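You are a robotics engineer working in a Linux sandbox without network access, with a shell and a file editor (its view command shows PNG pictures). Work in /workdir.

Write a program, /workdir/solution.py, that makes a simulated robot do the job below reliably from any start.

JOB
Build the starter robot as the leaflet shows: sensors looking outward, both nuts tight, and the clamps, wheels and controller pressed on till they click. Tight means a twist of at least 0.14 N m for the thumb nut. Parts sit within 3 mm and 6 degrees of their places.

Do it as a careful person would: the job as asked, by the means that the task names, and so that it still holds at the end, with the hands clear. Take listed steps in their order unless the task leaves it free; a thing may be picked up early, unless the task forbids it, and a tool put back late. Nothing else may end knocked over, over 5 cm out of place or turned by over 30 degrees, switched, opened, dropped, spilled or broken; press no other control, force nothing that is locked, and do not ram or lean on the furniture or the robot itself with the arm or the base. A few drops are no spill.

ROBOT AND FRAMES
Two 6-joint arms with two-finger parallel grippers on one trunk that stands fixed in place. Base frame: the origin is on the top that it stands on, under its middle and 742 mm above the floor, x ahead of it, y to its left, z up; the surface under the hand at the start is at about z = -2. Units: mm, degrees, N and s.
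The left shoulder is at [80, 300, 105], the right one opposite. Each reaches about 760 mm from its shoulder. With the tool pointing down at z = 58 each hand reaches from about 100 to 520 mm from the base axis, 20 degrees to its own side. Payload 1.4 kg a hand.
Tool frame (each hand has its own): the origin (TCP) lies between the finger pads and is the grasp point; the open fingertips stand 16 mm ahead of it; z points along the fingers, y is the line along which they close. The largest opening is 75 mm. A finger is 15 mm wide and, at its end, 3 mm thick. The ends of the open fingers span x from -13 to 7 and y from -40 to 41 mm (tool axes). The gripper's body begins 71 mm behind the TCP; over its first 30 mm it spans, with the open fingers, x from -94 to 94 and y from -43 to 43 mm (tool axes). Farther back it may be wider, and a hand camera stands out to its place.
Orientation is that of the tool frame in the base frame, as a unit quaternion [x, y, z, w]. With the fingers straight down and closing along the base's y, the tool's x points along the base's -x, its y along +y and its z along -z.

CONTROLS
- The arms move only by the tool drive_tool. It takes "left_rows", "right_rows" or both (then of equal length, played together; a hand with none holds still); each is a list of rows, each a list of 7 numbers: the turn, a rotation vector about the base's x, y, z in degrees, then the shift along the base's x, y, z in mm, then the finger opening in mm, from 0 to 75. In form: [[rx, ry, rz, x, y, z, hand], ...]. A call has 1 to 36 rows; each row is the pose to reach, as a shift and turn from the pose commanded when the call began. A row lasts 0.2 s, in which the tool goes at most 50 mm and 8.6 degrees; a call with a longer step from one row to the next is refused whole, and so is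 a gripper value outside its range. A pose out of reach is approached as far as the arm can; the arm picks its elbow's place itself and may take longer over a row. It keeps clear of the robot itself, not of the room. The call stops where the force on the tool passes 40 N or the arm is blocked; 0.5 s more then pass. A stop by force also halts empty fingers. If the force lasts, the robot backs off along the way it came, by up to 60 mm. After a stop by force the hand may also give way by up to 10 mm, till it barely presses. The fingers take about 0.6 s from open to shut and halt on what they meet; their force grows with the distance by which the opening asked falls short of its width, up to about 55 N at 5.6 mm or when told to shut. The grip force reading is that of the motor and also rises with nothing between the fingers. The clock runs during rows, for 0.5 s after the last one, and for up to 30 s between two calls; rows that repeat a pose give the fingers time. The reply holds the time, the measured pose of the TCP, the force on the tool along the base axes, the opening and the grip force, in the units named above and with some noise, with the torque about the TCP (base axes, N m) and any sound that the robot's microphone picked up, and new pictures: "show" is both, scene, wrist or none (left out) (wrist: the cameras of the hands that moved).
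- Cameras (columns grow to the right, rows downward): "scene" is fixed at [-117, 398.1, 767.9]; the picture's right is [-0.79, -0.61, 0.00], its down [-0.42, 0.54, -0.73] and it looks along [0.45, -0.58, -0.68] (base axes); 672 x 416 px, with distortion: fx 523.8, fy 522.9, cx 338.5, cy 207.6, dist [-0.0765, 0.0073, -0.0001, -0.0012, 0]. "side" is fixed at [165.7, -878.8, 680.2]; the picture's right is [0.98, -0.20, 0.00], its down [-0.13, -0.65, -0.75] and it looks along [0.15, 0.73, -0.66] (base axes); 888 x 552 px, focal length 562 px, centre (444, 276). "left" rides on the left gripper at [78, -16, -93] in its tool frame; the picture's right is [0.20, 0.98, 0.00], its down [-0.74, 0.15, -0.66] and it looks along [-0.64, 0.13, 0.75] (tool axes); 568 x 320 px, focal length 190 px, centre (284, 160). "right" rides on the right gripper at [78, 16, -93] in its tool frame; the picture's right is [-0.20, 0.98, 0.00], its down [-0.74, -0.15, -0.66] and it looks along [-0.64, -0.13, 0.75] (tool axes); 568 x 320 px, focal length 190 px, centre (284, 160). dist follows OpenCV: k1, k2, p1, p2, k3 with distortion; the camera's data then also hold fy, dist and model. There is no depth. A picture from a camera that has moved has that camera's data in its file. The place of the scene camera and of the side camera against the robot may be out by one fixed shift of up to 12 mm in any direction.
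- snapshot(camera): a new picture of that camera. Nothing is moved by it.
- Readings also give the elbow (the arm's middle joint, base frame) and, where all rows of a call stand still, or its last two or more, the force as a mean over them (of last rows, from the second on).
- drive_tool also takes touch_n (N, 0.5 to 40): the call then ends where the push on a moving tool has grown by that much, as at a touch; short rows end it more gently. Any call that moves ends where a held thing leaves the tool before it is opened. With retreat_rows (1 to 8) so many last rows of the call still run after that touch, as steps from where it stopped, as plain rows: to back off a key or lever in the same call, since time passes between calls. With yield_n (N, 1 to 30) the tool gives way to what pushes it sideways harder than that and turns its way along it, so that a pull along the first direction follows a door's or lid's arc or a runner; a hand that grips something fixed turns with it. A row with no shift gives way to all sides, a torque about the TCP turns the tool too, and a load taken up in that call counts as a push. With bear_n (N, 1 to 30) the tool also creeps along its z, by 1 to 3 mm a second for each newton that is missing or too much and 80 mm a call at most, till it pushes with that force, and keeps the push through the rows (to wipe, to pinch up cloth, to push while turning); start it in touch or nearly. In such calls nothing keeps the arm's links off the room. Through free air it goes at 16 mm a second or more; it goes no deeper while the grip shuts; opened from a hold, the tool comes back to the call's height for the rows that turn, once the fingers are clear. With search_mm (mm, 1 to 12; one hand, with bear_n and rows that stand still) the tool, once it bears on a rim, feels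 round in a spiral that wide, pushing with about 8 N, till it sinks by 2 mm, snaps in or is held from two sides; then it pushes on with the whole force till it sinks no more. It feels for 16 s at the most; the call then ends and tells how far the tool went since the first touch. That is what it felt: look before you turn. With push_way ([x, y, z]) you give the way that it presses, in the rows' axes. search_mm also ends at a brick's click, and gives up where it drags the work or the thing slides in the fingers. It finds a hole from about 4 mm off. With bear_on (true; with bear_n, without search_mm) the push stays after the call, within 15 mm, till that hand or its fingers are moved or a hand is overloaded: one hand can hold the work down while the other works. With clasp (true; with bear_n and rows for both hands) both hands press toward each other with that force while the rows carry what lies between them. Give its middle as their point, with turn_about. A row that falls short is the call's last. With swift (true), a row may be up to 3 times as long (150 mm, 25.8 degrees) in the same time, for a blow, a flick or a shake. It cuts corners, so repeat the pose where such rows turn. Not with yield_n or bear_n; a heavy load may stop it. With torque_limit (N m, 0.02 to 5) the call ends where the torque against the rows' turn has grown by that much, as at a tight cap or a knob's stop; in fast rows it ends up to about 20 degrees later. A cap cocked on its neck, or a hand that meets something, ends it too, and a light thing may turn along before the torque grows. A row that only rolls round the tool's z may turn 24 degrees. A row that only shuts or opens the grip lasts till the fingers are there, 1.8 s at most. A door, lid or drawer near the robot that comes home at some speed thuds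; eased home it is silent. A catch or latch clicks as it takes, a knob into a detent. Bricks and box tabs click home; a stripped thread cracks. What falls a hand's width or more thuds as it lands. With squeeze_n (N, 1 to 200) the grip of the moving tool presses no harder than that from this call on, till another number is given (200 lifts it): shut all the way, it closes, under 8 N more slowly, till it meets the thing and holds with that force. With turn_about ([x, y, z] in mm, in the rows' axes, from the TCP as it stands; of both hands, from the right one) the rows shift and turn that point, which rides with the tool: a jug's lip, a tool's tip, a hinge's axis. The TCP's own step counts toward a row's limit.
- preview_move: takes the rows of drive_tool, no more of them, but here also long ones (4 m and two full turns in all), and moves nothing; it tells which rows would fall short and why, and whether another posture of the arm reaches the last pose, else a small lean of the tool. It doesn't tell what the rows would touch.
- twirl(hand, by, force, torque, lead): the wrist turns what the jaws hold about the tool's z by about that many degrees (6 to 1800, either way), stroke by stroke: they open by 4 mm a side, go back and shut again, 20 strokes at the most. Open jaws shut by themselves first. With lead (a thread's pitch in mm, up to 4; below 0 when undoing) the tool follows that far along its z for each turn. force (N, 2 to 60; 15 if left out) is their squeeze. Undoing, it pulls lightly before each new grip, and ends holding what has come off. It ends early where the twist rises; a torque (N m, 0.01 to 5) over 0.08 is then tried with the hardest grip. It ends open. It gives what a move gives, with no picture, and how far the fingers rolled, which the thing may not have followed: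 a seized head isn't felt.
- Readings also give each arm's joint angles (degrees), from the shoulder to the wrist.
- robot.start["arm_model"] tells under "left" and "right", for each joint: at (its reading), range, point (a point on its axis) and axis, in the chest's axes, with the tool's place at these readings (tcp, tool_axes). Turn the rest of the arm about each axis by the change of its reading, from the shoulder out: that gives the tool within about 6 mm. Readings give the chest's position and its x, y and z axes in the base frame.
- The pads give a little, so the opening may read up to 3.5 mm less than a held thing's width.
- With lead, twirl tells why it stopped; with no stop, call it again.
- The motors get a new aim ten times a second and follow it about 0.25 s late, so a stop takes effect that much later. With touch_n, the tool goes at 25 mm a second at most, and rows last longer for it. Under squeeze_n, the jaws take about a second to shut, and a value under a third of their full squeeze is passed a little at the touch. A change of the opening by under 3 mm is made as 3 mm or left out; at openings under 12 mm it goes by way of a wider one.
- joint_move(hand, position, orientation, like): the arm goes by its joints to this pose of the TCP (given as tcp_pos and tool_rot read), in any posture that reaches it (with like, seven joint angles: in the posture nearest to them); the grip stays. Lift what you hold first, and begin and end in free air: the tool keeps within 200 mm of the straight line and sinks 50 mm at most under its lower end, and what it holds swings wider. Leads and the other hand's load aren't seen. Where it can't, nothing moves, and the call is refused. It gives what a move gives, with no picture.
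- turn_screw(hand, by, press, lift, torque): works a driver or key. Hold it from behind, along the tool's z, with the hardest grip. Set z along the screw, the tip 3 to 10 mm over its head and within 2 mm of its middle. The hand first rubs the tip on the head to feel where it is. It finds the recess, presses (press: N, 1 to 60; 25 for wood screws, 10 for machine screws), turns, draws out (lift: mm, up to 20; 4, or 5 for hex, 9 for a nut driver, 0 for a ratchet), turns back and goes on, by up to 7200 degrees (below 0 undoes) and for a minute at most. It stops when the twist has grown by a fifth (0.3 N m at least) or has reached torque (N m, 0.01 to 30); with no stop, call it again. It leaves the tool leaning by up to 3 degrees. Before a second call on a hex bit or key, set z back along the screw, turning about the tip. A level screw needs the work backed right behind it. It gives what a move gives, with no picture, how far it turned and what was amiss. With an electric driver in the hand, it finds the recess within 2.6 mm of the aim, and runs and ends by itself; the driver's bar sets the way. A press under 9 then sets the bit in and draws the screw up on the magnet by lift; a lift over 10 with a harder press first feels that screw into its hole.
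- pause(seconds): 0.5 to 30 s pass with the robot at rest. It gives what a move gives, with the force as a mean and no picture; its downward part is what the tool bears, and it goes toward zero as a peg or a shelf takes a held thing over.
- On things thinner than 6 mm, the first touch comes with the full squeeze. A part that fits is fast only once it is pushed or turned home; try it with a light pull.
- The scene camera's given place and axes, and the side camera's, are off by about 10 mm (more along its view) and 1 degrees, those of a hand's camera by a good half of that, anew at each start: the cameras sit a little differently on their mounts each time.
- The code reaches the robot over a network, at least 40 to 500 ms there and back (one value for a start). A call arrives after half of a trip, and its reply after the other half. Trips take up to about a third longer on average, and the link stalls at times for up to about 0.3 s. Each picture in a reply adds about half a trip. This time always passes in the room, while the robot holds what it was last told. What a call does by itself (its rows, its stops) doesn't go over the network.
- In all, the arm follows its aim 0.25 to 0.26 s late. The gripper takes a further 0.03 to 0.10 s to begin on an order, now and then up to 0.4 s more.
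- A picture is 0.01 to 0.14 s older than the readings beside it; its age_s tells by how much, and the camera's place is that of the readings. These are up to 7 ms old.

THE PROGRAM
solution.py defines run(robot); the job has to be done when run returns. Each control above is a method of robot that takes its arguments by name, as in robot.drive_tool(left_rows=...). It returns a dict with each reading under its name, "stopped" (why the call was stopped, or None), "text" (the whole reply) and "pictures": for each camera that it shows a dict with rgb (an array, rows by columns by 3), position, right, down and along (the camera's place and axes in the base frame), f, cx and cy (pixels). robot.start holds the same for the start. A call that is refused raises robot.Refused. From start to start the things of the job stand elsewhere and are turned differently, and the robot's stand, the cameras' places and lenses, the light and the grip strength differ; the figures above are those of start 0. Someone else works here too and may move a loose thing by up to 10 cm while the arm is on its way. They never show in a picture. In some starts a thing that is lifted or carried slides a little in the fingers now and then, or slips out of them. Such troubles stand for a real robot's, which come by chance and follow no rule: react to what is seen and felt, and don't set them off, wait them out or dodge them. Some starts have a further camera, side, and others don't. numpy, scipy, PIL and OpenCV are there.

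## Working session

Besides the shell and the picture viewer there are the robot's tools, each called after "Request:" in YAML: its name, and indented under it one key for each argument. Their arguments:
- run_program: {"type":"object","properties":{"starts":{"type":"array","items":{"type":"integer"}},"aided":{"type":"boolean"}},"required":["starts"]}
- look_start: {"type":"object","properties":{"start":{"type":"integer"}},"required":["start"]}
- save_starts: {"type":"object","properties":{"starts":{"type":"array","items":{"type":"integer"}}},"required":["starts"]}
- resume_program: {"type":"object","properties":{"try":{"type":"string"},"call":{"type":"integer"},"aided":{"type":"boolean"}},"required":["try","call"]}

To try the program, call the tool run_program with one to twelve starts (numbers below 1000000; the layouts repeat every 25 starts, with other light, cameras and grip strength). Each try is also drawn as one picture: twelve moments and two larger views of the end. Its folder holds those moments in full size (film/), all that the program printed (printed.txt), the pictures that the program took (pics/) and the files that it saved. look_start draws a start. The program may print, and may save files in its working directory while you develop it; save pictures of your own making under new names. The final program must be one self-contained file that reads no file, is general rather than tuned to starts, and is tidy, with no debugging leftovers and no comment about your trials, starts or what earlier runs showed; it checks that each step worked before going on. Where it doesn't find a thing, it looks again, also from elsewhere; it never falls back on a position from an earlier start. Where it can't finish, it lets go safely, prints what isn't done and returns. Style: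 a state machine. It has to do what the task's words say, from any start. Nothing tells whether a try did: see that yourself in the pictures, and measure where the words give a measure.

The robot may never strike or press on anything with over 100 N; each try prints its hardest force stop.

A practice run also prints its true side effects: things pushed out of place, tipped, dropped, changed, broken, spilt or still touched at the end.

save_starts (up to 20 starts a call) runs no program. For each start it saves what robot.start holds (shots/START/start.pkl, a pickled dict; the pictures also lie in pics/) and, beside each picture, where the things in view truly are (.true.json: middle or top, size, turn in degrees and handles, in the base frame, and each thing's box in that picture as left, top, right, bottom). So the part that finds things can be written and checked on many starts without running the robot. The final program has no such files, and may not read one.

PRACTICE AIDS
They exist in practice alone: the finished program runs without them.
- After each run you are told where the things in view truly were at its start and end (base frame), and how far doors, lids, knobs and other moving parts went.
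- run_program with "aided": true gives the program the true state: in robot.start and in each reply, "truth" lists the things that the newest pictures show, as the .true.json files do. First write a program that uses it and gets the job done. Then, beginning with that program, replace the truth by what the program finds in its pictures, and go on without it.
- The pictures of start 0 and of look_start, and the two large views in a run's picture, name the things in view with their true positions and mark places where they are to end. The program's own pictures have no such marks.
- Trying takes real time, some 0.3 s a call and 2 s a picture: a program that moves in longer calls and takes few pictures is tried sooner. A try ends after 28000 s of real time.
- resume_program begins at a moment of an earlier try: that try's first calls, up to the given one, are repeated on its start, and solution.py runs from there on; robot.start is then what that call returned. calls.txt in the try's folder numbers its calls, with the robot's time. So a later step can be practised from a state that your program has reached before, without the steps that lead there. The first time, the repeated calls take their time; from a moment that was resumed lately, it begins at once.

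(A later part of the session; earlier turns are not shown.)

```bash
cd /workdir && cat src/c_shapes.py src/f_kit.py
```

```text
# ------------------------------------------------------------------ the shapes of the kit, as they lie on the table

BLUE, NAVY, GREEN, RED = (0.25, 0.5, 1.0), (0.27, 0.3, 0.62), (0.2, 0.72, 0.36), (1.1, 0.2, 0.24)
ORANGE, YELLOW, BRASS, BRONZE = (1.25, 0.62, 0.22), (1.3, 1.05, 0.2), (1.0, 0.74, 0.26), (0.62, 0.47, 0.17)
WHITE, CREAM, STEEL, GLINT = (1.3, 1.3, 1.3), (1.25, 1.23, 1.15), (0.9, 0.9, 0.92), (1.9, 1.9, 1.9)
GREY, DARK, BLACK, SPOKES = (0.62, 0.62, 0.6), (0.33, 0.33, 0.35), (0.24, 0.23, 0.24), (1.25, 0.98, 0.85)

PLATE = 12.2
AXLE = 27.5
POSTS = ((26.1, 6.5), (-26.1, 6.5), (33.05, 48.55), (-33.05, 48.55))
SLOTS = (shift(0, -52.55), shift(32.05, -42.5) @ turn(z=45), shift(-32.05, -42.5) @ turn(z=-45))
ALONG_X = turn(y=90)

CHASSIS = Solid(paired([rod(*POSTS[2], 5, (0, PLATE - 3.5), DARK, 6)]) + placed(shift(z=PLATE), [
    prism([(-45.9, 59.5), (-45.9, -43.5), (-29.9, -59.5), (29.9, -59.5), (45.9, -43.5), (45.9, 59.5)], (-3.5, 0), BLUE),
    box((-5.75, 5.75), (AXLE - 11.05, AXLE + 11.05), (0, 9.5), BLUE),
    *placed(shift(y=-17.45), rim(22.5, 11.5, 2.3, (0, 4.3), BLUE)),
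    *[piece for slot in SLOTS for piece in placed(slot, rim(7.2, 2.75, 2.6, (0, 7.9), BLUE))],
    *paired([*[box(xs, (AXLE + side * 8.4, AXLE + side * 11.15), (0, 6.8), BLUE)
               for xs in ((5.75, 16.4), (31.6, 45.5)) for side in (-1, 1)],
             box((42.4, 45.5), (AXLE - 8.4, AXLE + 8.4), (0, 5.1), BLUE),
             rod(*POSTS[0], 2.2, (0, 29), STEEL, 10), cone(*POSTS[0], (2.2, 1.3), (29, 31), STEEL, 10),
             rod(*POSTS[2], 2.4, (0, 35), STEEL, 10), cone(*POSTS[2], (2.4, 1.5), (35, 37.3), STEEL, 10)])]))
MOTOR = Solid(placed(shift(z=8) @ ALONG_X, [
    box((-7.2, 7.2), (-7.2, 7.2), (-18.2, -16.2), BLACK), box((-7.5, 7.5), (-7.5, 7.5), (-16.2, 3.4), STEEL),
    box((-8, 8), (-8, 8), (3.4, 18.1), BRASS), rod(0, 0, 1.4, (18.1, 33), GLINT, 8)]))
CLAMP = Solid([box((-9.4, -6.5), (-11.45, 11.45), (0, 13.8), ORANGE),
               *[box((-6.5, 9.4), (side * 8.35, side * 11.45), (0, 13.8), ORANGE) for side in (-1, 1)]])
WHEEL = Solid(placed(shift(z=24) @ ALONG_X, [
    rod(0, 0, 20, (-5.4, 5.4), BLACK, 24), rod(0, 0, 16, (-5.9, 0), CREAM, 24), rod(0, 0, 16, (0, 5.9), SPOKES, 24),
    rod(0, 0, 2.8, (-5.92, -5.9), DARK, 12)]))
BATTERY = Solid([box((-21.9, 21.9), (-11, 11), (0, 15), YELLOW), box((-17, 17), (-8, 8), (15, 15.02), WHITE)])
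SENSOR = Solid([box((-7, 7), (-2.5, 2.5), (0, 8), BLACK), box((-9, 9), (-3.9, 3.9), (8, 28), BLACK),
                box((-8.8, 8.8), (3.9, 4.1), (8.2, 27.8), GREEN),
                *ball(4.5, -5.9, 18.6, 3.4, RED), *ball(-4.5, -5.9, 18.6, 3.4, WHITE)])
SPACER = Solid([rod(0, 0, 6, (0, 23.9), CREAM), rod(0, 0, 2.9, (23.9, 23.92), GREY, 12)])
DECK = Solid([box((-41.9, 41.9), (-27.9, 27.9), (12, 14), GREEN), prism([(-5.5, -20.2), (0, -26.8), (5.5, -20.2)], (14, 14.02), WHITE),
              *paired([box((4.8, 10.4), (-17.4, 17.4), (14, 21.6), BLACK), box((20.7, 32.8), (-6.9, 5.2), (14, 15.1), DARK),
                       rod(37.2, -2, 2.5, (14, 19.6), STEEL, 10),
                       *[rod(x, y - AXLE, radius, (14, top), colour, 12) for x, y in POSTS[::2]
                         for radius, top, colour in ((4.85, 14.02, BRONZE), (2.8, 14.04, GREY))]])])
NUT = Solid([rod(0, 0, 5.8, (0, 5.6), BRONZE), rod(0, 0, 11, (5.6, 15), BRASS, 20), rod(0, 0, 2.5, (15, 15.02), BLACK, 12)])
CONTROLLER = Solid([box((-10, 10), (-18.5, 18.5), (7, 8.6), NAVY), box((-6.8, 6.8), (-12.8, 4.5), (8.6, 17.6), STEEL),
                    box((-4, 4), (13, 18.8), (8.6, 11.8), WHITE), *paired([box((7, 8.2), (-15, 15), (0, 7), BRONZE)])])
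STRIP = Solid([box((-70, 70), (-18, 18), (0, 2), WHITE),
               *[piece for x in (-52, 0, 52) for piece in placed(shift(x), rim(7.8, 3, 2.6, (2, 8), WHITE))]])
WHEEL_STAND = Solid([box((-18, 18), (-24, 24), (0, 3), WHITE), box((-9, 9), (-16, 16), (3, 12), WHITE)])
DECK_STAND = Solid([rod(0, 0, 42, (0, 12), WHITE)])
LEAFLET = Solid([(np.array([[(x, 0, 0), (x, 190, 0), (x, 152, 264)] for x in (-214, 214)], float), CREAM)])

# ------------------------------------------------------------------ the gripper, in the tool's frame

MOUNTS = {"left": to_pose([-34.2, -28.0, 74.85, 78.2, -15.5, -92.3]), "right": to_pose([-29.45, -36.05, 96.8, 78.8, 15.9, -93.4])}
FINGER_RINGS = np.array([[(front, inner, z), (front - 0.04 * (outer - inner), outer, z), (back, outer, z), (back, inner, z)]
                         for z, front, back, inner, outer in ((16, 6.15, -5.05, -0.1, 2.85), (-10.9, 6.58, -30.07, 0.85, 7.4),
                                                              (-53.1, 7.18, -69.32, 4.1, 24.9), (-60.9, 7.29, -76.57, 4.7, 24.85))])


def fingers(gap):
    finger = placed(shift(y=gap / 2), [(FINGER_RINGS[index:index + 2], DARK) for index in range(3)])
    return Solid(finger + placed(np.diag([1.0, -1, 1, 1]), finger))


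def housing(hand, gap):
    side = 1 if hand == "left" else -1
    return Solid([box((-88, -6), (-48, 48), (-100, -63), DARK),
                  box((-18, 13), (side * (gap / 2 + 29), side * (gap / 2 - 30)), (-75, -55), DARK)])


# ------------------------------------------------------------------ the kit: how its parts lie, are held and go together

PAD = 10.0


@dataclass(eq=False)
class Pinch:
    """Where the pads take a part: they close along the frame's y from so much room, and their tips keep over the floor."""
    frame: np.ndarray
    width: float
    cost: float = 0.0
    room: float = 14.0
    floor: float = 1.6

    @property
    def gap(self):
        return self.width + self.room


@dataclass(eq=False)
class Grasp:
    """A pinch and the tool's pose for it, in the part's frame."""
    pinch: Pinch
    tool: np.ndarray


@dataclass(eq=False)
class Kind:
    name: str
    count: int
    solid: Solid
    colours: list = field(default_factory=list)
    pinches: list = field(default_factory=list)
    twins: list = field(default_factory=lambda: [SAME])
    falls: list = field(default_factory=list)
    leans: dict = field(default_factory=lambda: {0: 0})

    def __post_init__(self):
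        self.skeleton = self.solid.skeleton(3 if self.solid.radius < 100 else self.solid.radius / 12)
        self.rests = [SAME] + [shift(*-carry(fall, self.solid.middle)[:2], -carry(fall, self.solid.corners)[:, 2].min()) @ fall
                               for fall in self.falls]
        self.grasps = [Grasp(pinch, pinch.frame @ turn(z=flip) @ turn(y=tilt) @ DOWN @ shift(z=-PAD))
                       for pinch in self.pinches for flip in (0, 180) for tilt in np.arange(-180, 180, 11.25)]

    def stands(self):
        """The rests in which the part may be put down, each with the leans from which it tips back into it."""
        return [(self.rests[index], np.arange(-lean, lean + 1, 11.25)) for index, lean in self.leans.items()]

    def turned(self, pose):
        """By how many degrees a pose in the part's frame differs from the nearest of its twins."""
        return np.arccos(min(max(np.trace(pose @ twin) for twin in self.twins) / 2 - 1, 1)) / RAD

    def period(self, rest):
        """The turn on the table after which a part that rests like this looks the same."""
        return 360 / sum((rest @ twin @ inv(rest))[2, 2] > 0.999 for twin in self.twins)


@dataclass(eq=False)
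class Seat:
    """A part's pose on the chassis, how far from it the two first meet and begin to bind, what holds them, and the way out."""
    kind: Kind
    pose: np.ndarray
    entry: float
    snug: float = 0.0
    hold: str = ""
    way: tuple = (0, 0, 1)


@dataclass(eq=False)
class Thing:
    """A thing rides at offset on a place of the world, or in the tool of the arm that holds it."""
    kind: Kind
    place: np.ndarray
    offset: np.ndarray
    seat: Seat = None
    belief: float = 0.0
    lead: float = 0.0
    home: bool = False

    @property
    def sure(self):
        """Whether enough views agree that it is there, and on the way it lies."""
        return self.belief >= 1.5 and self.lead >= 0.2


def spins(axis, count, height=0.0):
    return [shift(z=height) @ turn(**{axis: 360 * index / count}) @ shift(z=-height) for index in range(count)]


ACROSS = turn(z=90)
KINDS = {kind.name: kind for kind in (
    Kind("chassis", 1, CHASSIS, [BLUE], [Pinch(shift(0, POSTS[0][1], PLATE + 23) @ ACROSS, 56.5)]),
    Kind("motor", 2, MOTOR, [BRASS, BRONZE], [Pinch(shift(0, 0, 14.5), 16)], spins("x", 4, 8)),
    Kind("clamp", 2, CLAMP, [ORANGE], [Pinch(shift(x, 0, 6.9) @ turn(y=-90), 23) for x in (-4, -8.8)], spins("x", 2, 6.9), [turn(y=90), turn(y=-90), turn(x=90)],
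         {0: 0, 1: 22.5}),
    Kind("wheel", 2, WHEEL, [BLACK], [Pinch(shift(z=24), 40), Pinch(shift(z=38) @ ACROSS, 12, 30)], spins("x", 24, 24), [SAME, turn(y=90), turn(y=-90)], {1: 0}),
    Kind("battery", 1, BATTERY, [YELLOW], [Pinch(shift(z=12), 22), Pinch(shift(z=12) @ ACROSS, 44, 10)], spins("z", 2), [turn(x=90), turn(x=180)]),
    Kind("sensor", 3, SENSOR, [BLACK, GREEN, RED], [Pinch(shift(z=20) @ ACROSS, 18)], falls=[turn(x=-93), turn(x=70), turn(y=90), turn(y=-90)]),
    Kind("spacer", 4, SPACER, [CREAM], [Pinch(shift(z=21), 12)], spins("z", 24), [turn(x=90)]),
    Kind("deck", 1, DECK, [GREEN], [Pinch(shift(z=21.5) @ ACROSS, 21)], falls=[SAME], leans={1: 0}),
    Kind("nut", 2, NUT, [BRASS], [Pinch(shift(z=12.5), 22)], spins("z", 24), [turn(x=180), turn(x=90)]),
    Kind("controller", 1, CONTROLLER, [NAVY], [Pinch(shift(0, -3, 15.8) @ ACROSS, 13.6)], falls=[turn(y=180), turn(y=110), turn(y=-110)]),
    Kind("strip", 1, STRIP, [WHITE], twins=spins("z", 2)),
    Kind("wheel stand", 2, WHEEL_STAND), Kind("deck stand", 1, DECK_STAND), Kind("leaflet", 1, LEAFLET))}

SIDES = ((1, SAME), (-1, turn(z=180)))
SEATS = [Seat(KINDS[name], shift(z=PLATE) @ pose, *rest) for name, pose, *rest in (
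    *[("motor", shift(24 * side, AXLE) @ facing, 9.5, 2.3) for side, facing in SIDES],
    *[("clamp", shift(24 * side, AXLE, 9.6) @ turn(y=90) @ shift(z=-6.9), 16, 5, "click") for side, _ in SIDES],
    *[("wheel", shift(53 * side, AXLE, -16) @ facing, 10, 3, "shaft", (side, 0, 0)) for side, facing in SIDES],
    ("battery", shift(0, -17.5, 1.4), 3),
    *[("sensor", slot, 7.9, 5) for slot in SLOTS],
    *[("spacer", shift(x, y), 37 if y > AXLE else 30.7) for x, y in POSTS],
    ("deck", shift(0, AXLE, 12), 13),
    *[("nut", shift(x, y, 26), 11, 10, "thread") for x, y in POSTS[2:]],
    ("controller", shift(0, AXLE, 26.6), 7, 3, "click"))]
AXLE_ENDS = Kind("axle", 0, MOTOR, pinches=[Pinch(shift(10, 0, 16.2) @ ACROSS, 56, room=8, floor=PLATE + 10.2)])
```

```bash
cd /workdir && cat src/d_picture.py src/e_world.py src/g_arms.py
```

```text
# ------------------------------------------------------------------ matching solids with a picture

OPPONENT = np.array([[1 / 3, 1 / 3, 1 / 3], [1, -1, 0], [0.5, 0.5, -1]], np.float32)


def tones(colours):
    """Log brightness, red against green and yellow against blue."""
    return np.log(colours + 0.06) @ OPPONENT.T


class Picture:
    """A camera's picture, freed of distortion and scaled so that the table is about (1, 1, 1)."""

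    def __init__(self, data):
        some = data["rgb"][::3, ::3].reshape(-1, 3).astype(float)
        pale = some[np.argsort(2 * some.min(1) - some.max(1))[len(some) * 3 // 5:]]
        white = np.maximum(np.median(pale, 0), 20)
        self.rgb = (data["rgb"] / white).astype(np.float32)
        self.f, self.centre = data["f"], np.array([data["cx"], data["cy"]]) - 0.5
        if "dist" in data:
            lens = np.array([[self.f, 0, self.centre[0]], [0, self.f, self.centre[1]], [0, 0, 1]])
            self.rgb = cv2.undistort(self.rgb, lens, np.array(data["dist"], float))
        self.size = np.array(self.rgb.shape[1::-1])

    def project(self, points):
        return points[..., :2] / np.maximum(points[..., 2:], 1e-3) * self.f + self.centre

    def rays(self, pixels):
        return np.c_[(pixels - self.centre) / self.f, np.ones(len(pixels))]

    def holds(self, pixels, margin=2):
        return ((pixels > margin) & (pixels < self.size - 1 - margin)).all(-1)

    def sample(self, pixels):
        return cv2.remap(self.rgb, pixels.astype(np.float32), None, cv2.INTER_CUBIC, borderMode=cv2.BORDER_REPLICATE)


def render(scene, rays, up):
    """What the rays meet among (solid, pose) pairs: its index or -1, its depth and its shaded colour."""
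    nearest, owner, colour = np.full(len(rays), 1e-4), np.full(len(rays), -1), np.ones((len(rays), 3))
    for index, (solid, pose) in enumerate(scene):
        nearness, faces = solid.cast(pose, rays)
        hit = np.flatnonzero(nearness > nearest)
        light = 0.62 + solid.normals[faces[hit]] @ (pose[:3, :3].T @ (0.28 * up - (0, 0, 0.13)))
        nearest[hit], owner[hit], colour[hit] = nearness[hit], index, solid.colours[faces[hit]] * light[:, None]
    return owner, 1 / nearest, colour


class Match:
    """The edges that one solid of a scene should show, and the edges that the picture has near them."""

    PITCH = 0.5

    def __init__(self, picture, scene, index, up, reach, spacing=2.0):
        solid, pose = scene[index]
        self.picture, self.reach = picture, reach
        edges, shares = solid.outline(pose, spacing / picture.f)
        points = solid.on_edges(edges, shares)
        seen = carry(pose, points)
        pixels = picture.project(seen)
        along = unit(picture.project(carry(pose, solid.on_edges(edges, shares + 0.01))) - pixels)
        across = along[:, ::-1] * (1, -1)
        owner, depth, colour = render(scene, picture.rays(np.vstack([pixels + k * across for k in (-0.05, 0.05, -0.9, 0.9)])), up)
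        owner, depth, colour = owner.reshape(4, -1), depth.reshape(4, -1), tones(colour).reshape(4, -1, 3)
        contrast = (colour[3] - colour[2]) * (1, 2, 2)
        hidden = ((depth[2:] < seen[:, 2] - 4) & (owner[2:] != index)).any(0) | (depth[:2].min(0) < seen[:, 2] - 0.8)
        keep = ~hidden & picture.holds(pixels) & (length(contrast) > 0.1) & (length(colour[1] - colour[0]) > 0.05)
        self.count = int(keep.sum())
        self.edges, self.shares = edges[keep], shares[keep]
        self.points, self.pixels, self.across = points[keep], pixels[keep], across[keep]
        self.offsets, self.strengths = np.zeros((self.count, 1)), np.zeros((self.count, 1))
        self.trust = np.clip(length(contrast[keep]) / 0.8, 0.3, 1) * spacing / 2
        if self.count:
            self.find_edges(along[keep], contrast[keep])

    def find_edges(self, along, contrast):
        """The strongest steps of colour across each edge point, weighed by their likeness to the one expected."""
        steps = np.arange(-self.reach - 2, self.reach + 2.1, self.PITCH)
        line = self.pixels[:, None] + steps[:, None] * self.across[:, None]
        profile = np.maximum(sum(self.picture.sample(line + k * along[:, None]) for k in (-1, 0, 1)) / 3, 0)
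        slope = length(profile[:, 4:-2] - profile[:, 2:-4])
        tone = tones(profile)
        change = (tone[:, 7:-1] - tone[:, 1:-7]) * (1, 2, 2)
        before, here, after = slope[:, :-2], slope[:, 1:-1], slope[:, 2:]
        clear = (here / (0.03 + 0.05 * profile[:, 4:-4].mean(2))) ** 2
        expected = length(contrast)[:, None]
        agreement = (change * contrast[:, None]).sum(2) / expected / np.maximum(length(change), 0.4 * expected)
        doubt = np.clip(0.6 - 0.8 * expected, 0.03, 1)
        strength = clear / (1 + clear) * (doubt + (1 - doubt) * np.clip(agreement, 0, 1) ** 2)
        strength *= (here > before) & (here >= after)
        strength *= here / np.maximum(ndimage.maximum_filter1d(here * (strength > 0.3), 11, axis=1), here + 1e-6)
        places = steps[4:-4] + self.PITCH * (after - before) / np.maximum(2 * (2 * here - before - after), 1e-6)
        best = np.argsort(-strength, axis=1)[:, :2 + int(self.reach) // 2]
        self.offsets = np.clip(np.take_along_axis(places, best, 1), -self.reach, self.reach)
        self.strengths = np.take_along_axis(strength, best, 1)

    def moved(self, pose):
        """How far across itself each edge point lies with the solid at pose, and how that follows the pose."""
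        seen = carry(pose, self.points)
        moves = ((self.picture.project(seen) - self.pixels) * self.across).sum(1)
        pull = np.c_[self.across, -(self.across * seen[:, :2]).sum(1) / seen[:, 2]] * (self.picture.f / seen[:, 2:])
        pull = pull @ pose[:3, :3]
        return moves, np.c_[np.cross(self.points, pull) * RAD, pull]

    def pull(self, pose, blur):
        """The normal equations (6 x 6 and 6) for a step of the pose, in its own frame, toward the edges."""
        moves, slopes = self.moved(pose)
        misses = self.offsets - moves[:, None]
        shares = self.strengths * np.exp(-0.5 * (misses / blur) ** 2)
        shares *= (self.trust / (shares.sum(1) + 0.15) / (0.7 + blur ** 2))[:, None]
        return (slopes.T * shares.sum(1)) @ slopes, slopes.T @ (shares * misses).sum(1)

    def votes(self, moves, blur):
        """The summed support for each row of moves of the edge points."""
        steps = np.arange(-self.reach - 1, self.reach + 1.1, self.PITCH)
        table = (self.strengths[:, None] * np.exp(-0.5 * ((self.offsets[:, None] - steps[:, None]) / blur) ** 2)).max(2)
        table[:, [0, -1]] = 0
        cells = np.clip(np.rint((moves - steps[0]) / self.PITCH).astype(int), 0, len(steps) - 1)
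        return table[np.arange(self.count), cells] @ self.trust

    def support(self, pose, blur=0.8):
        """The share of the edges that the picture bears out with the solid at pose: of all, and in the weakest direction."""
        misses = self.offsets - self.moved(pose)[0][:, None]
        borne = (self.strengths * np.exp(-0.5 * (misses / blur) ** 2)).max(1) * self.trust
        facing = np.cos(np.arctan2(*self.across.T) - np.arange(0, 180, 15)[:, None] * RAD) ** 4
        return borne.sum() / (self.trust.sum() + 1), (facing @ borne / (facing @ self.trust + 0.3)).min()


@dataclass
class Sighting:
    """A solid's pose in a camera, the share of its edges that was seen, and what they tell of a step of that pose."""
    pose: np.ndarray
    support: float = 0.0
    weakest: float = 0.0
    count: int = 0
    weight: np.ndarray = None
    pull: np.ndarray = None


def sight(picture, scene, index, up, doubt):
    """Fits one solid of the scene to the picture, from a pose that is known up to the covariance doubt."""
    scene = list(scene)
    solid, guess = scene[index]
    pose, firmness = guess, np.linalg.inv(doubt + np.eye(6) * 1e-4)
    middle = carry(pose, solid.middle)
    slide = picture.f / middle[2] * np.c_[np.eye(2), -middle[:2] / middle[2]] @ pose[:3, :3] @ restep(shift(*solid.middle))[3:]
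    scatter = slide @ doubt @ slide.T + np.eye(2) * 0.1
    stages = [(5, (1.8, 1.4, 1.1)), (3, (0.9, 0.7, 0.6, 0.6))]
    if np.trace(scatter) > 2:
        reach = int(min(3 * np.sqrt(np.trace(scatter)) + 2, 30))
        match = Match(picture, scene, index, up, reach)
        if match.count < 8:
            return Sighting(pose)
        moves = np.mgrid[-reach:reach + 1:1.3, -reach:reach + 1:1.3].reshape(2, -1).T
        blur = np.clip(np.sqrt(np.trace(doubt[:3, :3])) * RAD * solid.radius * picture.f / middle[2], 1.2, 3)
        oddness = (moves @ np.linalg.inv(scatter) * moves).sum(1)
        move = moves[(match.votes(moves @ match.across.T, blur) / (1 + oddness / 30)).argmax()]
        pose = pose @ to_pose(doubt @ slide.T @ np.linalg.solve(scatter, move))
        stages = [(9, (3.5, 3, 2.5))] * int(blur > 1.5) + stages
    for reach, blurs in stages:
        scene[index] = solid, pose
        match = Match(picture, scene, index, up, reach)
        if match.count < 8:
            return Sighting(pose)
        for blur in blurs:
            weight, pull = match.pull(pose, blur)
            pose = pose @ to_pose(np.linalg.solve(weight + firmness, pull + firmness @ to_step(inv(pose) @ guess)))
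    weight, pull = match.pull(pose, 0.6)
    soften = np.linalg.inv(np.eye(6) + weight @ shape_doubt(solid, pose))
    return Sighting(pose, *match.support(pose), match.count, soften @ weight, soften @ pull)


def shape_doubt(solid, pose):
    """The covariance that slightly wrong edges leave in a fitted pose, however many of them are seen."""
    share = 0.2 / solid.radius
    depth = np.r_[0, 0, 0, share * (solid.middle - inv(pose)[:3, 3])]
    about = restep(shift(*-solid.middle))
    return about @ np.diag([(share / RAD) ** 2] * 3 + [0.1 ** 2] * 3) @ about.T + np.outer(depth, depth)


# ------------------------------------------------------------------ where the tools and the things truly are

OFFSETS, SAG, STAND, SEATING, DRIFT = np.arange(30).reshape(5, 6)
ARM_SPREAD = np.ravel([(0.8, 1.0, 1.2, 1.8, 1.5, 4.5), (0.01, 0.04, 0.05, 0.3, 0.35, 0.01), (0.9, 0.9, 0.01, 3.5, 3.5, 2.5),
                       (0.2, 0.2, 0.01, 0.25, 0.15, 0.5), (0.15, 0.15, 0.15, 0.35, 0.35, 0.35)])
USUAL_SAG = np.array([0, 0.03, 0.04, 0.75, 0.8, 0])
USUAL_TORQUES = np.array([0, 7, 5, 0, 0, 0])
FIRST = {"left": 0, "right": len(ARM_SPREAD)}
TABLE = 2 * len(ARM_SPREAD)


class World:
    """A Kalman filter over the errors of the arms' readings, the table's height and each thing's x, y and yaw."""

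    def __init__(self):
        self.state = np.r_[np.zeros(TABLE), -2.0]
        self.cov = np.diag(np.r_[ARM_SPREAD, ARM_SPREAD, 5.0] ** 2)

    @property
    def table(self):
        return self.state[TABLE]

    def new_place(self):
        self.state, self.cov = np.pad(self.state, (0, 3)), np.pad(self.cov, (0, 3))
        return np.arange(len(self.state) - 3, len(self.state))

    def put(self, place, pose, spread):
        """Forgets what was known of a place and starts it anew."""
        self.state[place] = pose[0, 3], pose[1, 3], yaw_of(pose)
        self.cov[place], self.cov[:, place] = 0, 0
        self.loosen(place, spread)

    def loosen(self, place, spread):
        self.cov[place, place] += np.square(spread)

    def pose(self, place):
        x, y, yaw = self.state[place]
        return shift(x, y, self.table) @ turn(z=yaw)

    def travel(self, hand, degrees):
        """The part of an arm's error that depends on its posture fades as its joints move."""
        drift, kept = FIRST[hand] + DRIFT, 0.97 * np.exp(-degrees / 60)
        self.state[drift] *= kept
        self.cov[drift] *= kept
        self.cov[:, drift] *= kept
        self.cov[drift, drift] += (1 - kept ** 2) * ARM_SPREAD[DRIFT] ** 2

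    def errors(self, hand, joints):
        """The errors of the joints, of the arm's stand and of the tool's seat at these readings."""
        state = self.state[FIRST[hand]:]
        torques = gravity_torques(joint_frames(hand, joints)) - USUAL_TORQUES
        return (state[OFFSETS] + (USUAL_SAG + state[SAG]) * torques,
                shift(*BASE[hand]) @ to_pose(state[STAND]) @ shift(*-BASE[hand]), to_pose(state[SEATING] + state[DRIFT]))

    def tool(self, hand, joints):
        off, stand, seat = self.errors(hand, joints)
        return stand @ forward(hand, joints + off) @ seat

    def joints(self, hand, pose):
        """What the joints read with the tool truly at pose."""
        off, stand, seat = self.errors(hand, inverse(hand, pose))
        return inverse(hand, inv(stand) @ pose @ inv(seat)) - off

    def slopes(self, hand, joints, place, pose):
        """How the state steps a thing at pose, which rides on place, against the tool."""
        slopes, first = np.zeros((6, len(self.state))), FIRST[hand]
        frames = joint_frames(hand, joints + self.errors(hand, joints)[0])
        axes = -np.array([restep(inv(frame) @ pose)[:, axis] for frame, axis in zip(frames, AXES)]).T
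        slopes[:, first + OFFSETS], slopes[:, first + SAG] = axes, axes * (gravity_torques(frames) - USUAL_TORQUES)
        slopes[:, first + STAND] = -restep(shift(*-BASE[hand]) @ pose)
        slopes[:, first + SEATING] = slopes[:, first + DRIFT] = -restep(inv(frames[-1]) @ pose)
        slopes[:, np.r_[place, TABLE]] = restep(inv(shift(*self.pose(place)[:3, 3])) @ pose)[:, [3, 4, 2, 5]]
        return slopes

    def learn(self, slopes, weight, pull):
        """Takes in normal equations for a step that follows the state by slopes."""
        cross = self.cov @ slopes.T
        gain = cross @ np.linalg.inv(np.eye(len(pull)) + weight @ slopes @ cross)
        self.state = self.state + gain @ pull
        self.cov = self.cov - gain @ weight @ cross.T
        self.cov = (self.cov + self.cov.T) / 2


# ------------------------------------------------------------------ moving one arm

READING_SIGNS = {"left": np.array([-1, 1, 1, 1, -1, -1]), "right": np.ones(6)}
STIFFNESS = np.array([100.0, 100, 100, 10, 10, 10])
STICKING = np.array([1.3, 1.3, 1.3, 3, 3, 3])
WIDE = 75.0


class Trouble(Exception):
    """A step did not work out."""


class Lost(Trouble):
    """A thing is not where it was thought to be."""

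    def __init__(self, thing):
        super().__init__(f"the {thing.kind.name} is not where it was")
        self.thing = thing


class Arm:
    """One arm with its readings, its camera and what it holds. Poses given to it are true ones."""

    def __init__(self, hand, world, call):
        self.hand, self.world, self.call = hand, world, call
        self.joints = self.command = self.held = self.grasp = self.first_hold = None
        self.gap = self.opening = WIDE
        self.force, self.torque, self.free_lag = np.zeros(3), np.zeros(3), np.zeros(6)
        self.mount, self.busy = MOUNTS[hand], False

    def read(self, reply):
        angles = np.array(reply[self.hand + "_joint angles"])[[0, 1, 3, 4, 5, 6]] - (0, 0, 0, 0, 90, 0)
        pose = shift(*reply[self.hand + "_tcp_pos"])
        pose[:3, :3] = Rotation.from_quat(reply[self.hand + "_tool_rot"]).as_matrix()
        pose[:3, :3] = between(forward(self.hand, angles * READING_SIGNS[self.hand]), pose, 0.4)[:3, :3]
        joints = inverse(self.hand, pose)
        if self.joints is not None and np.abs(joints - self.joints).max() > 0.3:
            self.world.travel(self.hand, np.abs(joints - self.joints).max())
        self.joints, self.gap = joints, reply[self.hand + "_finger_gap"]
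        self.force = np.array(reply.get(self.hand + "_mean force", reply[self.hand + "_force"]))
        self.torque = np.array(reply[self.hand + "_torque"])

    @property
    def tool(self):
        return self.world.tool(self.hand, self.joints)

    @property
    def camera(self):
        return self.tool @ self.mount

    def joints_for(self, pose):
        return self.world.joints(self.hand, pose)

    @property
    def lag(self):
        """By how much the soft joints trail their command."""
        return np.zeros(6) if self.command is None else self.command - self.joints

    def send(self, commands, opening=None, show=None, **options):
        """One row for each commanded posture. An unknown command is first set to where the arm is."""
        if opening is not None:
            self.opening = float(np.clip(opening, 0, WIDE))
        if self.command is None:
            self.command = np.clip(self.joints, LOWEST + 1, HIGHEST - 1)
            pose = forward(self.hand, self.command)
            self.call("joint_move", hand=self.hand, position=pose[:3, 3].tolist(),
                      orientation=Rotation.from_matrix(pose[:3, :3]).as_quat().tolist())
        commands = np.clip(commands, LOWEST + 0.3, HIGHEST - 0.3)
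        for first in range(0, len(commands), 36):
            start, part = forward(self.hand, self.command), commands[first:first + 36]
            rows = [np.r_[apart(start, forward(self.hand, joints)), self.opening].tolist() for joints in part]
            if show and first + 36 >= len(commands):
                options["show"] = show
            self.command = None
            reply = self.call("drive_tool", **{self.hand + "_rows": rows}, **options)
            if reply["stopped"] or "out of reach" in reply["text"]:
                self.command = self.joints if "now the measured one" in reply["text"] else None
                break
            self.command = part[-1]
        return reply

    def play(self, postures, opening=None, **options):
        """Goes through the postures, leading the joints by as much as they trail now."""
        return self.send(np.add(postures, self.lag), opening, **options)

    def ease(self, lag, **options):
        """Takes back the push that has built up since the joints trailed by lag."""
        return self.send(postures_between(self.hand, self.joints + self.lag, self.joints + lag, 8), **options)

    def line(self, goal, pace=20.0, start=None):
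        """The postures on the straight way to goal, pace mm apart at most."""
        start = self.tool if start is None else start
        step = to_step(inv(start) @ goal)
        count = int(max(length(step[:3]) / min(8, pace / 2), length(step[3:]) / pace)) + 1
        return [self.joints_for(between(start, goal, (index + 1) / count)) for index in range(count)]

    def move(self, goal, pace=20.0, **options):
        """Goes straight to the goal, with no more lead than the joints need in free air."""
        postures, lag = self.line(goal, pace), np.clip(self.lag, self.free_lag - STICKING, self.free_lag + STICKING)
        return self.send(np.add(postures + postures[-1:] * ("show" in options), lag), **options)

    def settle(self, goal, tolerance=1.0):
        """Creeps up to the goal, again and again while the sticking joints leave the tool short of it."""
        for _ in range(4):
            if length(apart(self.tool, goal)[3:]) > tolerance:
                self.move(goal, 3)

    def grip(self, opening, **options):
        return self.play([self.joints], opening, **options)

    def strain(self, joints, force, moment=(0, 0, 0)):
        """By how much to lead the soft joints so that the fingertips put on this force (N) and moment (N mm)."""
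        frames = joint_frames(self.hand, joints)
        tip = carry(frames[-1], (0, 0, 16))
        torques = np.array([(np.cross(tip - frame[:3, 3], force) + moment) @ frame[:3, axis] for frame, axis in zip(frames, AXES)])
        return torques / 1000 / STIFFNESS / RAD
```

```bash
cd /workdir && cat src/h_room.py src/i_eyes.py src/j_plans.py
```

```text
# ------------------------------------------------------------------ the room that the arms have

HAND_HULL = Solid([box((-92, 13), (-50, 50), (-110, -55), DARK), box((-88, -55), (-45, 45), (-60, -45), DARK),
                   box((55, 97), (-36, 36), (-130, -82), DARK), rod(-44, 0, 36, (-250, -110), DARK, 8)])
HAND_POINTS = HAND_HULL.skeleton(12)
HAND = Kind("hand", 0, Solid(HAND_HULL.pieces + fingers(20).pieces))
FIXTURES = Solid([rod(0, 0, 62, (0, 120), DARK), rod(-15, 0, 40, (120, 700), DARK),
                  *[rod(*BASE[hand][:2], 55, (0, 170), DARK) for hand in HANDS],
                  *[box((14, 106), (BASE[hand][1] - 108, BASE[hand][1] + 108), (-5, 8), DARK) for hand in HANDS]])
AMPLE, FAR = 22.0, 33.0
WALLS = np.array([610.0, 200.0])
INWARD = {"left": -1, "right": 1}
DRAWN_IN, TUCKED = (0, 102, 80), (-10, 121, 81)


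def folded(swing, fold=TUCKED, roll=0.0):
    """The posture in which the shoulder, elbow and wrist take this fold."""
    return np.r_[swing, fold, 0, np.clip(roll, -45, 45)]


def link_points(hand, joints):
    """Points along the middle of an arm, from its shoulder to its camera."""
    frames = joint_frames(hand, joints)
    marks = [frame[:3, 3] for frame in frames[1:5]] + list(carry(frames[-1], [(-50, 0, -70), (0, 0, -25), (55, 0, -95)]))
    return np.vstack([np.linspace(a, b, int(length(b - a) / 35) + 2) for a, b in zip(marks, marks[1:])])


@functools.lru_cache(maxsize=None)
def finger_shape(gap):
    solid = fingers(gap)
    return solid, solid.skeleton(3)


def gap_between(one, other, pose):
    """The distance between two (solid, points) pairs, the other at pose in the frame of the one."""
    if length(carry(pose, other[0].middle) - one[0].middle) > one[0].radius + other[0].radius + FAR:
        return FAR
    return min(one[0].distance(carry(pose, other[1]), FAR), other[0].distance(carry(inv(pose), one[1]), FAR))


def paced(postures, spares):
    """Some of the closely spaced postures of a leg: more of them near its ends and where there is little room."""
    index = 0
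    while index < len(postures):
        index += int(np.clip(min(min(spares[index:index + 6]) / 5, 1 + index, (len(postures) - index + 1) / 2), 1, 4))
        yield postures[index - 1]


class Room:
    """The arms and the things, and the free ways among them."""

    def __init__(self, robot):
        self.robot, self.world, self.things, self.clicks = robot, World(), [], 0
        self.arms = [Arm(hand, self.world, self.call) for hand in HANDS]
        self.take_in(robot.start)

    def take_in(self, reply):
        for arm in self.arms:
            arm.read(reply)
        self.clicks += bool(re.search("click|snap", str(reply.get("heard"))))
        for arm in self.arms:
            if arm.held and arm.gap < min(arm.grasp.pinch.width - 5, 6):
                raise Lost(arm.held)
        return reply

    def call(self, control, **arguments):
        try:
            return self.take_in(getattr(self.robot, control)(**arguments))
        except self.robot.Refused as refusal:
            raise Trouble(f"{control} was refused: {refusal}")

    def other(self, arm):
        return self.arms[arm is self.arms[0]]

    def holder(self, thing):
        return next((arm for arm in self.arms if arm.held is thing), None)

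    def pose(self, thing):
        arm = self.holder(thing)
        return (arm.tool if arm else self.world.pose(thing.place)) @ thing.offset

    def add(self, kind, rest, pose, spread):
        thing = Thing(kind, self.world.new_place(), rest)
        self.world.put(thing.place, pose @ inv(rest), spread)
        self.things.append(thing)
        return thing

    def obstacles(self, *ignored):
        """The kinds and poses of the things that lie about, and of a hand that is at work."""
        return ([(thing.kind, self.pose(thing)) for thing in self.things if thing not in ignored and not self.holder(thing)] +
                [(HAND, arm.tool) for arm in self.arms if arm.busy and arm not in ignored])

    def clearance(self, arm, tool, gap, obstacles, load=None):
        """How many mm the arm has to spare with its tool at this pose; the fingers need none, the rest some."""
        table, back, hand, tips = self.world.table, inv(tool), (HAND_HULL, HAND_POINTS), finger_shape(round(gap))
        hull = carry(tool, HAND_POINTS)
        spare = [AMPLE, carry(tool, tips[0].corners)[:, 2].min() - table, hull[:, 2].min() - table - 3,
                 FIXTURES.distance(np.vstack([hull, carry(tool, tips[0].corners)]), FAR) - 6]
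        if load:
            spare.append(carry(tool @ load.offset, load.kind.solid.corners)[:, 2].min() - table)
        for kind, pose in obstacles:
            shape, tall = (kind.solid, kind.skeleton), kind.name == "leaflet"
            spare += [gap_between(tips, shape, back @ pose) - 8 * tall, gap_between(hand, shape, back @ pose) - 3 - 8 * tall]
            if tall:
                links = carry(inv(pose), link_points(arm.hand, inverse(arm.hand, tool))[7:-8])
                spare += [kind.solid.distance(links, 80) - 50, (WALLS - links[:, :2]).min() - 45,
                          (WALLS - carry(inv(pose), hull)[:, :2]).min() - 15]
            if load:
                spare.append(gap_between((load.kind.solid, load.kind.skeleton), shape, inv(load.offset) @ back @ pose))
        return min(spare)

    def raised(self, arm, joints, height):
        """The posture with the tool lifted to this height."""
        pose = forward(arm.hand, joints)
        return np.clip(inverse(arm.hand, shift(z=max(height - pose[2, 3], 0)) @ pose), LOWEST + 4, HIGHEST - 4)

    def route(self, arm, goal, gap):
        """Postures that lead to the posture goal through free air, with more room the farther they are from the two ends."""
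        start, obstacles = arm.joints, self.obstacles(arm)

        def spare(joints):
            return self.clearance(arm, self.world.tool(arm.hand, joints), gap, obstacles, arm.held)

        ends, ways = np.array([forward(arm.hand, joints)[:3, 3] for joints in (start, goal)]), []
        least = np.array([spare(start), spare(goal)]) - 1
        detours = [[]] + [[self.raised(arm, start, height), *drawn_in, self.raised(arm, goal, height)]
                          for drawn_in in ([], *([folded(joints[0], fold, joints[5]) for joints in (start, goal)] for fold in (DRAWN_IN, TUCKED)))
                          for height in (85, 110, 140)]
        for detour in detours:
            marks = [start, *detour, goal]
            legs = [postures_between(arm.hand, a, b, 11) for a, b in zip(marks, marks[1:])]
            spares = [[spare(joints) for joints in leg] for leg in legs]
            wished = [min(18, *least + length(ends - forward(arm.hand, joints)[:3, 3]) / 5) for leg in legs for joints in leg]
            if np.hstack(spares).min() >= min(8, *least):
                ways.append(((wished - np.hstack(spares)).max(), [joints for leg in zip(legs, spares) for joints in paced(*leg)]))
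                if ways[-1][0] < len(ways):
                    break
        if not ways:
            raise Trouble(f"the {arm.hand} arm has no free way")
        return min(ways, key=lambda way: way[0])[1] + [goal]

    def travel(self, arm, goal, opening=None, **options):
        """Takes the arm to the posture goal; the other arm first gets out of its way, unless it is at work."""
        postures = self.route(arm, goal, max(arm.gap, opening or 0))
        if not self.other(arm).busy:
            self.make_way(self.other(arm), np.vstack([link_points(arm.hand, joints) for joints in postures]))
        return self.follow(arm, postures, opening, **options)

    def make_way(self, arm, swept):
        """Folds the arm and swings it aside if it is near these points."""
        def distance(joints):
            return length(link_points(arm.hand, joints)[:, None] - swept).min()

        aside = [folded(swing * INWARD[arm.hand]) for swing in (0, -25, 25, -50, -75, 50, -100, 75, -125, 100)]
        for joints in sorted([arm.joints, *aside], key=lambda joints: -min(distance(joints), 215)):
            if distance(joints) > 180 and joints is arm.joints:
                return
            if distance(joints) > 180 and self.clearance(arm, self.world.tool(arm.hand, joints), arm.gap, self.obstacles(arm)) > 5:
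                with contextlib.suppress(Trouble):
                    self.follow(arm, self.route(arm, joints, arm.gap))
                    return
        raise Trouble(f"the {arm.hand} arm cannot get out of the way")

    def follow(self, arm, postures, opening=None, **options):
        """Plays the postures, and goes on after a row that fell a little short."""
        goal = postures[-1]
        for _ in range(5):
            reply = arm.play(postures + [goal] * ("show" in options), opening, **options)
            misses = np.abs(np.subtract(postures, arm.joints)).max(1)
            if reply["stopped"] or "meet" in reply["text"]:
                break
            if misses[-1] < 5 or length(apart(forward(arm.hand, arm.joints), forward(arm.hand, goal))) < 12:
                return reply
            postures = postures[misses.argmin() + 1:] or [goal]
        raise Trouble(f"the {arm.hand} arm did not arrive")


# ------------------------------------------------------------------ keeping track of things with the hand cameras

SEEN, WELL_SEEN = 0.3, 0.5
NUDGES = np.array([(0, 0, 0), (2, 2, 2), (7, 7, 5)])
FIRM_HOLD = np.array([0.7, 1.2, 0.8, 0.8, 0.2, 0.4])
SLID_HOLD = np.array([2.0, 10.0, 2.0, 4.0, 0.4, 4.0])


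class Watcher(Room):
    def find_mount(self, arm, pictures):
        """Finds how the camera sits on the hand from the fingers in (picture, gap, up) triples."""
        usual = pose = inv(MOUNTS[arm.hand])
        firmness = 1 / np.array([0.4, 0.4, 0.4, 3, 3, 7]) ** 2
        for reach, blur in ((24, 10), (20, 8), (14, 5), (10, 3), (6, 2), (4, 1), (3, 0.6)):
            matches = [Match(picture, [(fingers(gap), pose), (housing(arm.hand, gap), pose)], 0, up, reach)
                       for picture, gap, up in pictures]
            for _ in range(4):
                back = restep(inv(pose))
                weight, pull = (np.mean(terms, 0) for terms in zip(*[match.pull(pose, blur) for match in matches]))
                pose = pose @ to_pose(np.linalg.solve(weight + (back.T * firmness) @ back,
                                                      pull + back.T @ (firmness * to_step(usual @ inv(pose)))))
        arm.mount = inv(pose)

    def in_view(self, arm, picture, farthest):
        """The things that the picture should show, the largest first."""
        sizes = {}
        for thing in self.things:
            middle = carry(inv(arm.camera) @ self.pose(thing), thing.kind.solid.middle)
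            size = thing.kind.solid.radius / max(middle[2], 1) * picture.f
            if middle[2] > 30 and length(middle) < farthest + thing.kind.solid.radius and picture.holds(picture.project(middle), -size / 2):
                sizes[thing] = size
        return sorted(sizes, key=sizes.get, reverse=True)

    def scene(self, arm, things):
        view, hand = inv(arm.camera), inv(arm.mount)
        return ([(thing.kind.solid, view @ self.pose(thing)) for thing in things] +
                [(fingers(arm.gap), hand), (housing(arm.hand, arm.gap), hand)])

    def track(self, arm, picture, things, thing, nudges):
        """Fits a thing on the table where it is expected, or else as if nudged, and learns from it; gives its support."""
        scene, index = self.scene(arm, things), things.index(thing)
        slopes = self.world.slopes(arm.hand, arm.joints, thing.place, self.pose(thing))
        doubt, own = slopes @ self.world.cov @ slopes.T, slopes[:, thing.place]
        best, best_nudge = Sighting(SAME), nudges[0]
        for nudge in nudges:
            seen = sight(picture, scene, index, arm.camera[2, :3], 2 * doubt + own * nudge ** 2 @ own.T)
            if seen.count > 15 and seen.support > 1.12 * best.support:
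                best, best_nudge = seen, nudge
            if best.support > WELL_SEEN:
                break
        if best.support > SEEN:
            self.world.loosen(thing.place, best_nudge)
            self.world.learn(slopes, best.weight, best.pull + best.weight @ to_step(inv(scene[index][1]) @ best.pose))
        return best.support

    def track_held(self, arm, picture, things):
        """Fits the thing in the fingers, which may have slid; gives its support."""
        thing = arm.held
        thing.offset = arm.first_hold
        scene, about_pads = self.scene(arm, things), restep(shift(z=-PAD) @ thing.offset)
        firm, slid = (sight(picture, scene, things.index(thing), arm.camera[2, :3], about_pads * spread ** 2 @ about_pads.T)
                      for spread in (FIRM_HOLD, SLID_HOLD))
        if slid.support > max(SEEN, 1.2 * firm.support):
            arm.first_hold, firm = arm.mount @ slid.pose, slid
        thing.offset = arm.mount @ firm.pose
        return firm.support

    def look(self, arm, reply, *wanted):
        """Takes in the picture of a reply; gives the support of each thing that it tried."""
        picture = Picture(reply["pictures"][arm.hand])
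        things = self.in_view(arm, picture, 300)
        loose = [thing for thing in things if thing.kind.pinches and not thing.seat and not self.holder(thing) and thing not in wanted]
        supports = {thing: self.track(arm, picture, things, thing, NUDGES if thing in wanted else NUDGES[:1])
                    for thing in [*wanted, *loose[:3]] if thing in things and not self.holder(thing)}
        if arm.held in things:
            supports[arm.held] = self.track_held(arm, picture, things)
        return collections.defaultdict(float, supports)


# ------------------------------------------------------------------ choosing arms, grasps and places

LOOSE, HOVER = 3.0, 50.0
RELAY_COST = 12.0
HULL_CORNERS = HAND_HULL.corners[ConvexHull(HAND_HULL.corners).vertices]


@dataclass(eq=False)
class Stance:
    """How an arm holds a part at a station: the grasp, and which of the part's twins it is taken on."""
    station: "Station"
    arm: Arm
    grasp: Grasp
    twin: np.ndarray
    cost: float


class Station:
    """A pose of a part and the ways in which the arms can hold it there; their room is checked when they are asked for."""

    def __init__(self, room, kind, pose, obstacles, cost=0.0, seat=None, rest=None, lies=None):
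        self.room, self.kind, self.pose, self.obstacles, self.checked = room, kind, pose, obstacles, {}
        self.seat, self.rest, self.lies = seat, rest, lies
        self.tools = (pose @ np.array(kind.twins))[None] @ np.array([grasp.tool for grasp in kind.grasps])[:, None]
        self.hovers = self.tools @ shift(z=-HOVER)
        lean = np.arccos(np.clip(-self.tools[..., 2, 2], -1, 1)) / RAD
        cost = cost + (lean / (11 if seat else 20)) ** 2 + np.array([grasp.pinch.cost / 2 for grasp in kind.grasps])[:, None]
        if seat:
            chassis = pose @ inv(seat.pose)
            self.hovers = shift(*chassis[:3, :3] @ seat.way * (seat.entry + 3) + (0, 0, 25)) @ self.tools
            cost = cost + 1 - self.tools[..., :2, 0] @ unit(chassis[:2, 3] - pose[:2, 3])
        height = (self.tools[..., 2, :3] @ HULL_CORNERS.T).min(-1) + self.tools[..., 2, 3] - room.world.table
        self.costs = []
        for arm in room.arms:
            off = room.world.state[FIRST[arm.hand] + OFFSETS]
            spare = np.minimum(*(joint_room(inverse(arm.hand, tools) - off) for tools in (self.tools, self.hovers)))
            crowded = np.maximum(320 - length(pose[:2, 3] - BASE[room.other(arm).hand][:2]), 0) / 6
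            self.costs.append(np.where((spare > 4) & (lean < (3 if seat and seat.hold == "thread" else 62)) & (height > 2), cost + crowded + np.maximum(16 - spare, 0) ** 2 / 40, np.inf))
        self.bounds = np.min(self.costs, axis=2)

    def best(self, side, index):
        """The cheapest stance with room for this arm and grasp, or None."""
        if (side, index) not in self.checked:
            arm, grasp, costs = self.room.arms[side], self.kind.grasps[index], self.costs[side][index]
            gap, best = grasp.pinch.width + LOOSE if self.seat else grasp.pinch.gap, None
            for twin in np.argsort(costs):
                if costs[twin] >= (best.cost if best else np.inf):
                    break
                tool, hover = self.room.over_floor(self.tools[index, twin], grasp.pinch), self.hovers[index, twin]
                spare = AMPLE if tool[2, 3] - self.tools[index, twin, 2, 3] < 4 else -1
                for pose in (tool, between(tool, hover, 0.3), hover):
                    spare = min(spare, self.room.clearance(arm, pose, gap, self.obstacles)) if spare > -1 else spare
                cost = costs[twin] + 6 * max(1.5 - spare, 0)
                if spare > (-1 if self.seat else 0.5) and cost < (best.cost if best else np.inf):
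                    best = Stance(self, arm, grasp, self.kind.twins[twin], cost)
            self.checked[side, index] = best
            self.bounds[side, index] = best.cost if best else np.inf
        return self.checked[side, index]


class InHand:
    """Stands for the station of a part that an arm holds already."""

    def __init__(self, arm):
        self.bounds = np.full((len(HANDS), len(arm.held.kind.grasps)), np.inf)
        misses = [length(to_step(arm.held.offset @ grasp.tool)) for grasp in arm.held.kind.grasps]
        key = HANDS.index(arm.hand), np.argmin(misses)
        self.bounds[key], self.checked = 0, {key: Stance(self, arm, arm.grasp, SAME, 0)}

    def best(self, side, index):
        return self.checked[side, index]


def carry_costs(heres, theres):
    """The least that it can cost to carry a part from each of some stations to each of others."""
    bounds = np.array([there.bounds for there in theres]).reshape(len(theres), -1)
    return np.array([(here.bounds.ravel() + bounds).min(1) for here in heres])


def settle(here, there):
    """The two stances that seem cheapest for a carry, or None if they had yet to be checked."""
    key = np.unravel_index((here.bounds + there.bounds).argmin(), here.bounds.shape)
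    if key in here.checked and key in there.checked:
        return here.best(*key), there.best(*key)
    if here.best(*key):
        there.best(*key)
    return None


def first_carry(starts, goals, relays=(), stops=0):
    """The cost and the first two stances of the cheapest way from a start to a goal with so many stops at relays."""
    legs = list(zip([starts] + [[take for _, take in relays]] * stops, [[put for put, _ in relays]] * stops + [goals]))
    while starts and goals and (relays or not stops):
        totals, sources = np.zeros(len(starts)), []
        for heres, theres in legs:
            costs = totals[:, None] + carry_costs(heres, theres)
            totals = costs.min(0)
            sources.append(costs.argmin(0))
        if np.isinf(totals.min()):
            break
        index, carries = totals.argmin(), []
        for (heres, theres), source in zip(legs[::-1], sources[::-1]):
            carries.append(settle(heres[source[index]], theres[index]))
            index = source[index]
        if all(carries):
            return totals.min(), carries[-1]
    return np.inf, None


class Planner(Surveyor):
    @property
    def chassis(self):
        return self.all_of(KINDS["chassis"])[0]

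    def over_floor(self, tool, pinch):
        """The tool's pose, raised as far as its fingertips need to clear the floor of the pinch."""
        lowest = carry(tool, finger_shape(round(pinch.gap))[0].corners)[:, 2].min()
        return shift(z=max(self.world.table + pinch.floor - lowest, 0)) @ tool

    def room_at(self, points, *ignored):
        """How far each of these points on the table is from the nearest thing."""
        outlines = [carry(pose, kind.skeleton) for kind, pose in self.obstacles(*ignored)] + [FIXTURES.skeleton(15)]
        behind = carry(inv(self.pose(self.leaflet)), points)[:, 1] > -30
        return KDTree(np.vstack(outlines)[:, :2]).query(points[:, :2])[0] * (self.kit_area(points) > 0.4) * ~behind

    def free_spots(self, kind, *ignored):
        """Roomy places that were seen to be bare and that one arm or both reach well, each with a cost."""
        room = self.room_at(CELLS, *ignored) - kind.solid.radius
        strain = [(np.maximum(np.abs(length(CELLS[:, :2] - BASE[hand][:2]) - 330) - 70, 0) / 50) ** 2 for hand in HANDS]
        cost = np.where(room > 18, (np.maximum(70 - room, 0) / 25) ** 2 + 6 * np.minimum(self.unseen, 1), np.inf)
        cost += length(CELLS - self.middle(self.chassis)) / 150
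        spots = {}
        for wanted in (*strain, sum(strain)):
            total = cost + wanted
            for _ in range(3):
                spots[total.argmin()] = cost[total.argmin()]
                total = np.where(length(CELLS - CELLS[total.argmin()]) < 60, np.inf, total)
        return [(CELLS[index], cost) for index, cost in spots.items()]

    def relays(self, kind, *ignored):
        """Pairs of stations at which a part can be put down, if need be leaning so that it tips upright, and taken again."""
        obstacles, pairs = self.obstacles(*ignored), []
        for ((x, y, _), cost), (rest, leans) in itertools.product(self.free_spots(kind, *ignored), kind.stands()):
            for yaw in np.arange(0, kind.period(rest), 45):
                lies = shift(x, y, self.world.table) @ turn(z=yaw) @ rest
                take = Station(self, kind, lies, obstacles)
                for lean in leans:
                    pose = lies @ turn(y=lean)
                    pose = shift(z=self.world.table - carry(pose, kind.solid.corners)[:, 2].min()) @ pose
                    pairs.append((Station(self, kind, pose, obstacles, RELAY_COST + cost + (lean / 9) ** 2, rest=rest, lies=lies), take))
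        return pairs

    def seat_stations(self, seats, chassis=None):
        """The stations of these seats, with the chassis where it is or at another pose."""
        change = SAME if chassis is None else chassis @ inv(self.pose(self.chassis))
        built = [self.chassis, *self.fitted]
        obstacles = self.obstacles(*built) + [(thing.kind, change @ self.pose(thing)) for thing in built]
        return [Station(self, seat.kind, change @ self.pose(self.chassis) @ seat.pose, obstacles, seat=seat) for seat in seats]

    def stance_at(self, kind, pose, *ignored, seat=None):
        """The best stance for taking hold of a part at this pose."""
        station = Station(self, kind, pose, self.obstacles(*ignored), seat=seat)
        stances = first_carry([station], [station])[1]
        if not stances:
            raise Trouble(f"no hand gets at the {kind.name}")
        return stances[0]

    def plan(self, seats, regrasp=False):
        """The part to take next for one of these seats, and the stances to take it and to put it."""
        kind = seats[0].kind
        starts = ({InHand(arm): arm.held for arm in self.arms if arm.held} or
                  {Station(self, kind, self.pose(thing), self.obstacles(thing), 5 * (not thing.sure)): thing
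                   for thing in self.all_of(kind) if self.loose(thing)})
        goals, relays = self.seat_stations(seats), None
        cost, stances = first_carry(list(starts), goals)
        cost += 5 * RELAY_COST * regrasp
        for stops in (1, 2):
            if cost > (RELAY_COST + 8) * stops ** 2:
                relays = relays or self.relays(kind)
                cost, stances = min((cost, stances), first_carry(list(starts), goals, relays, stops), key=lambda way: way[0])
        if not stances:
            raise Trouble(f"no {kind.name} can be brought to its place")
        log("plan", kind.name, round(cost), stances[0].arm.hand, self.middle(starts[stances[0].station])[:2], stances[1].station.pose[:2, 3], tilts(stances))
        return starts[stances[0].station], *stances
```

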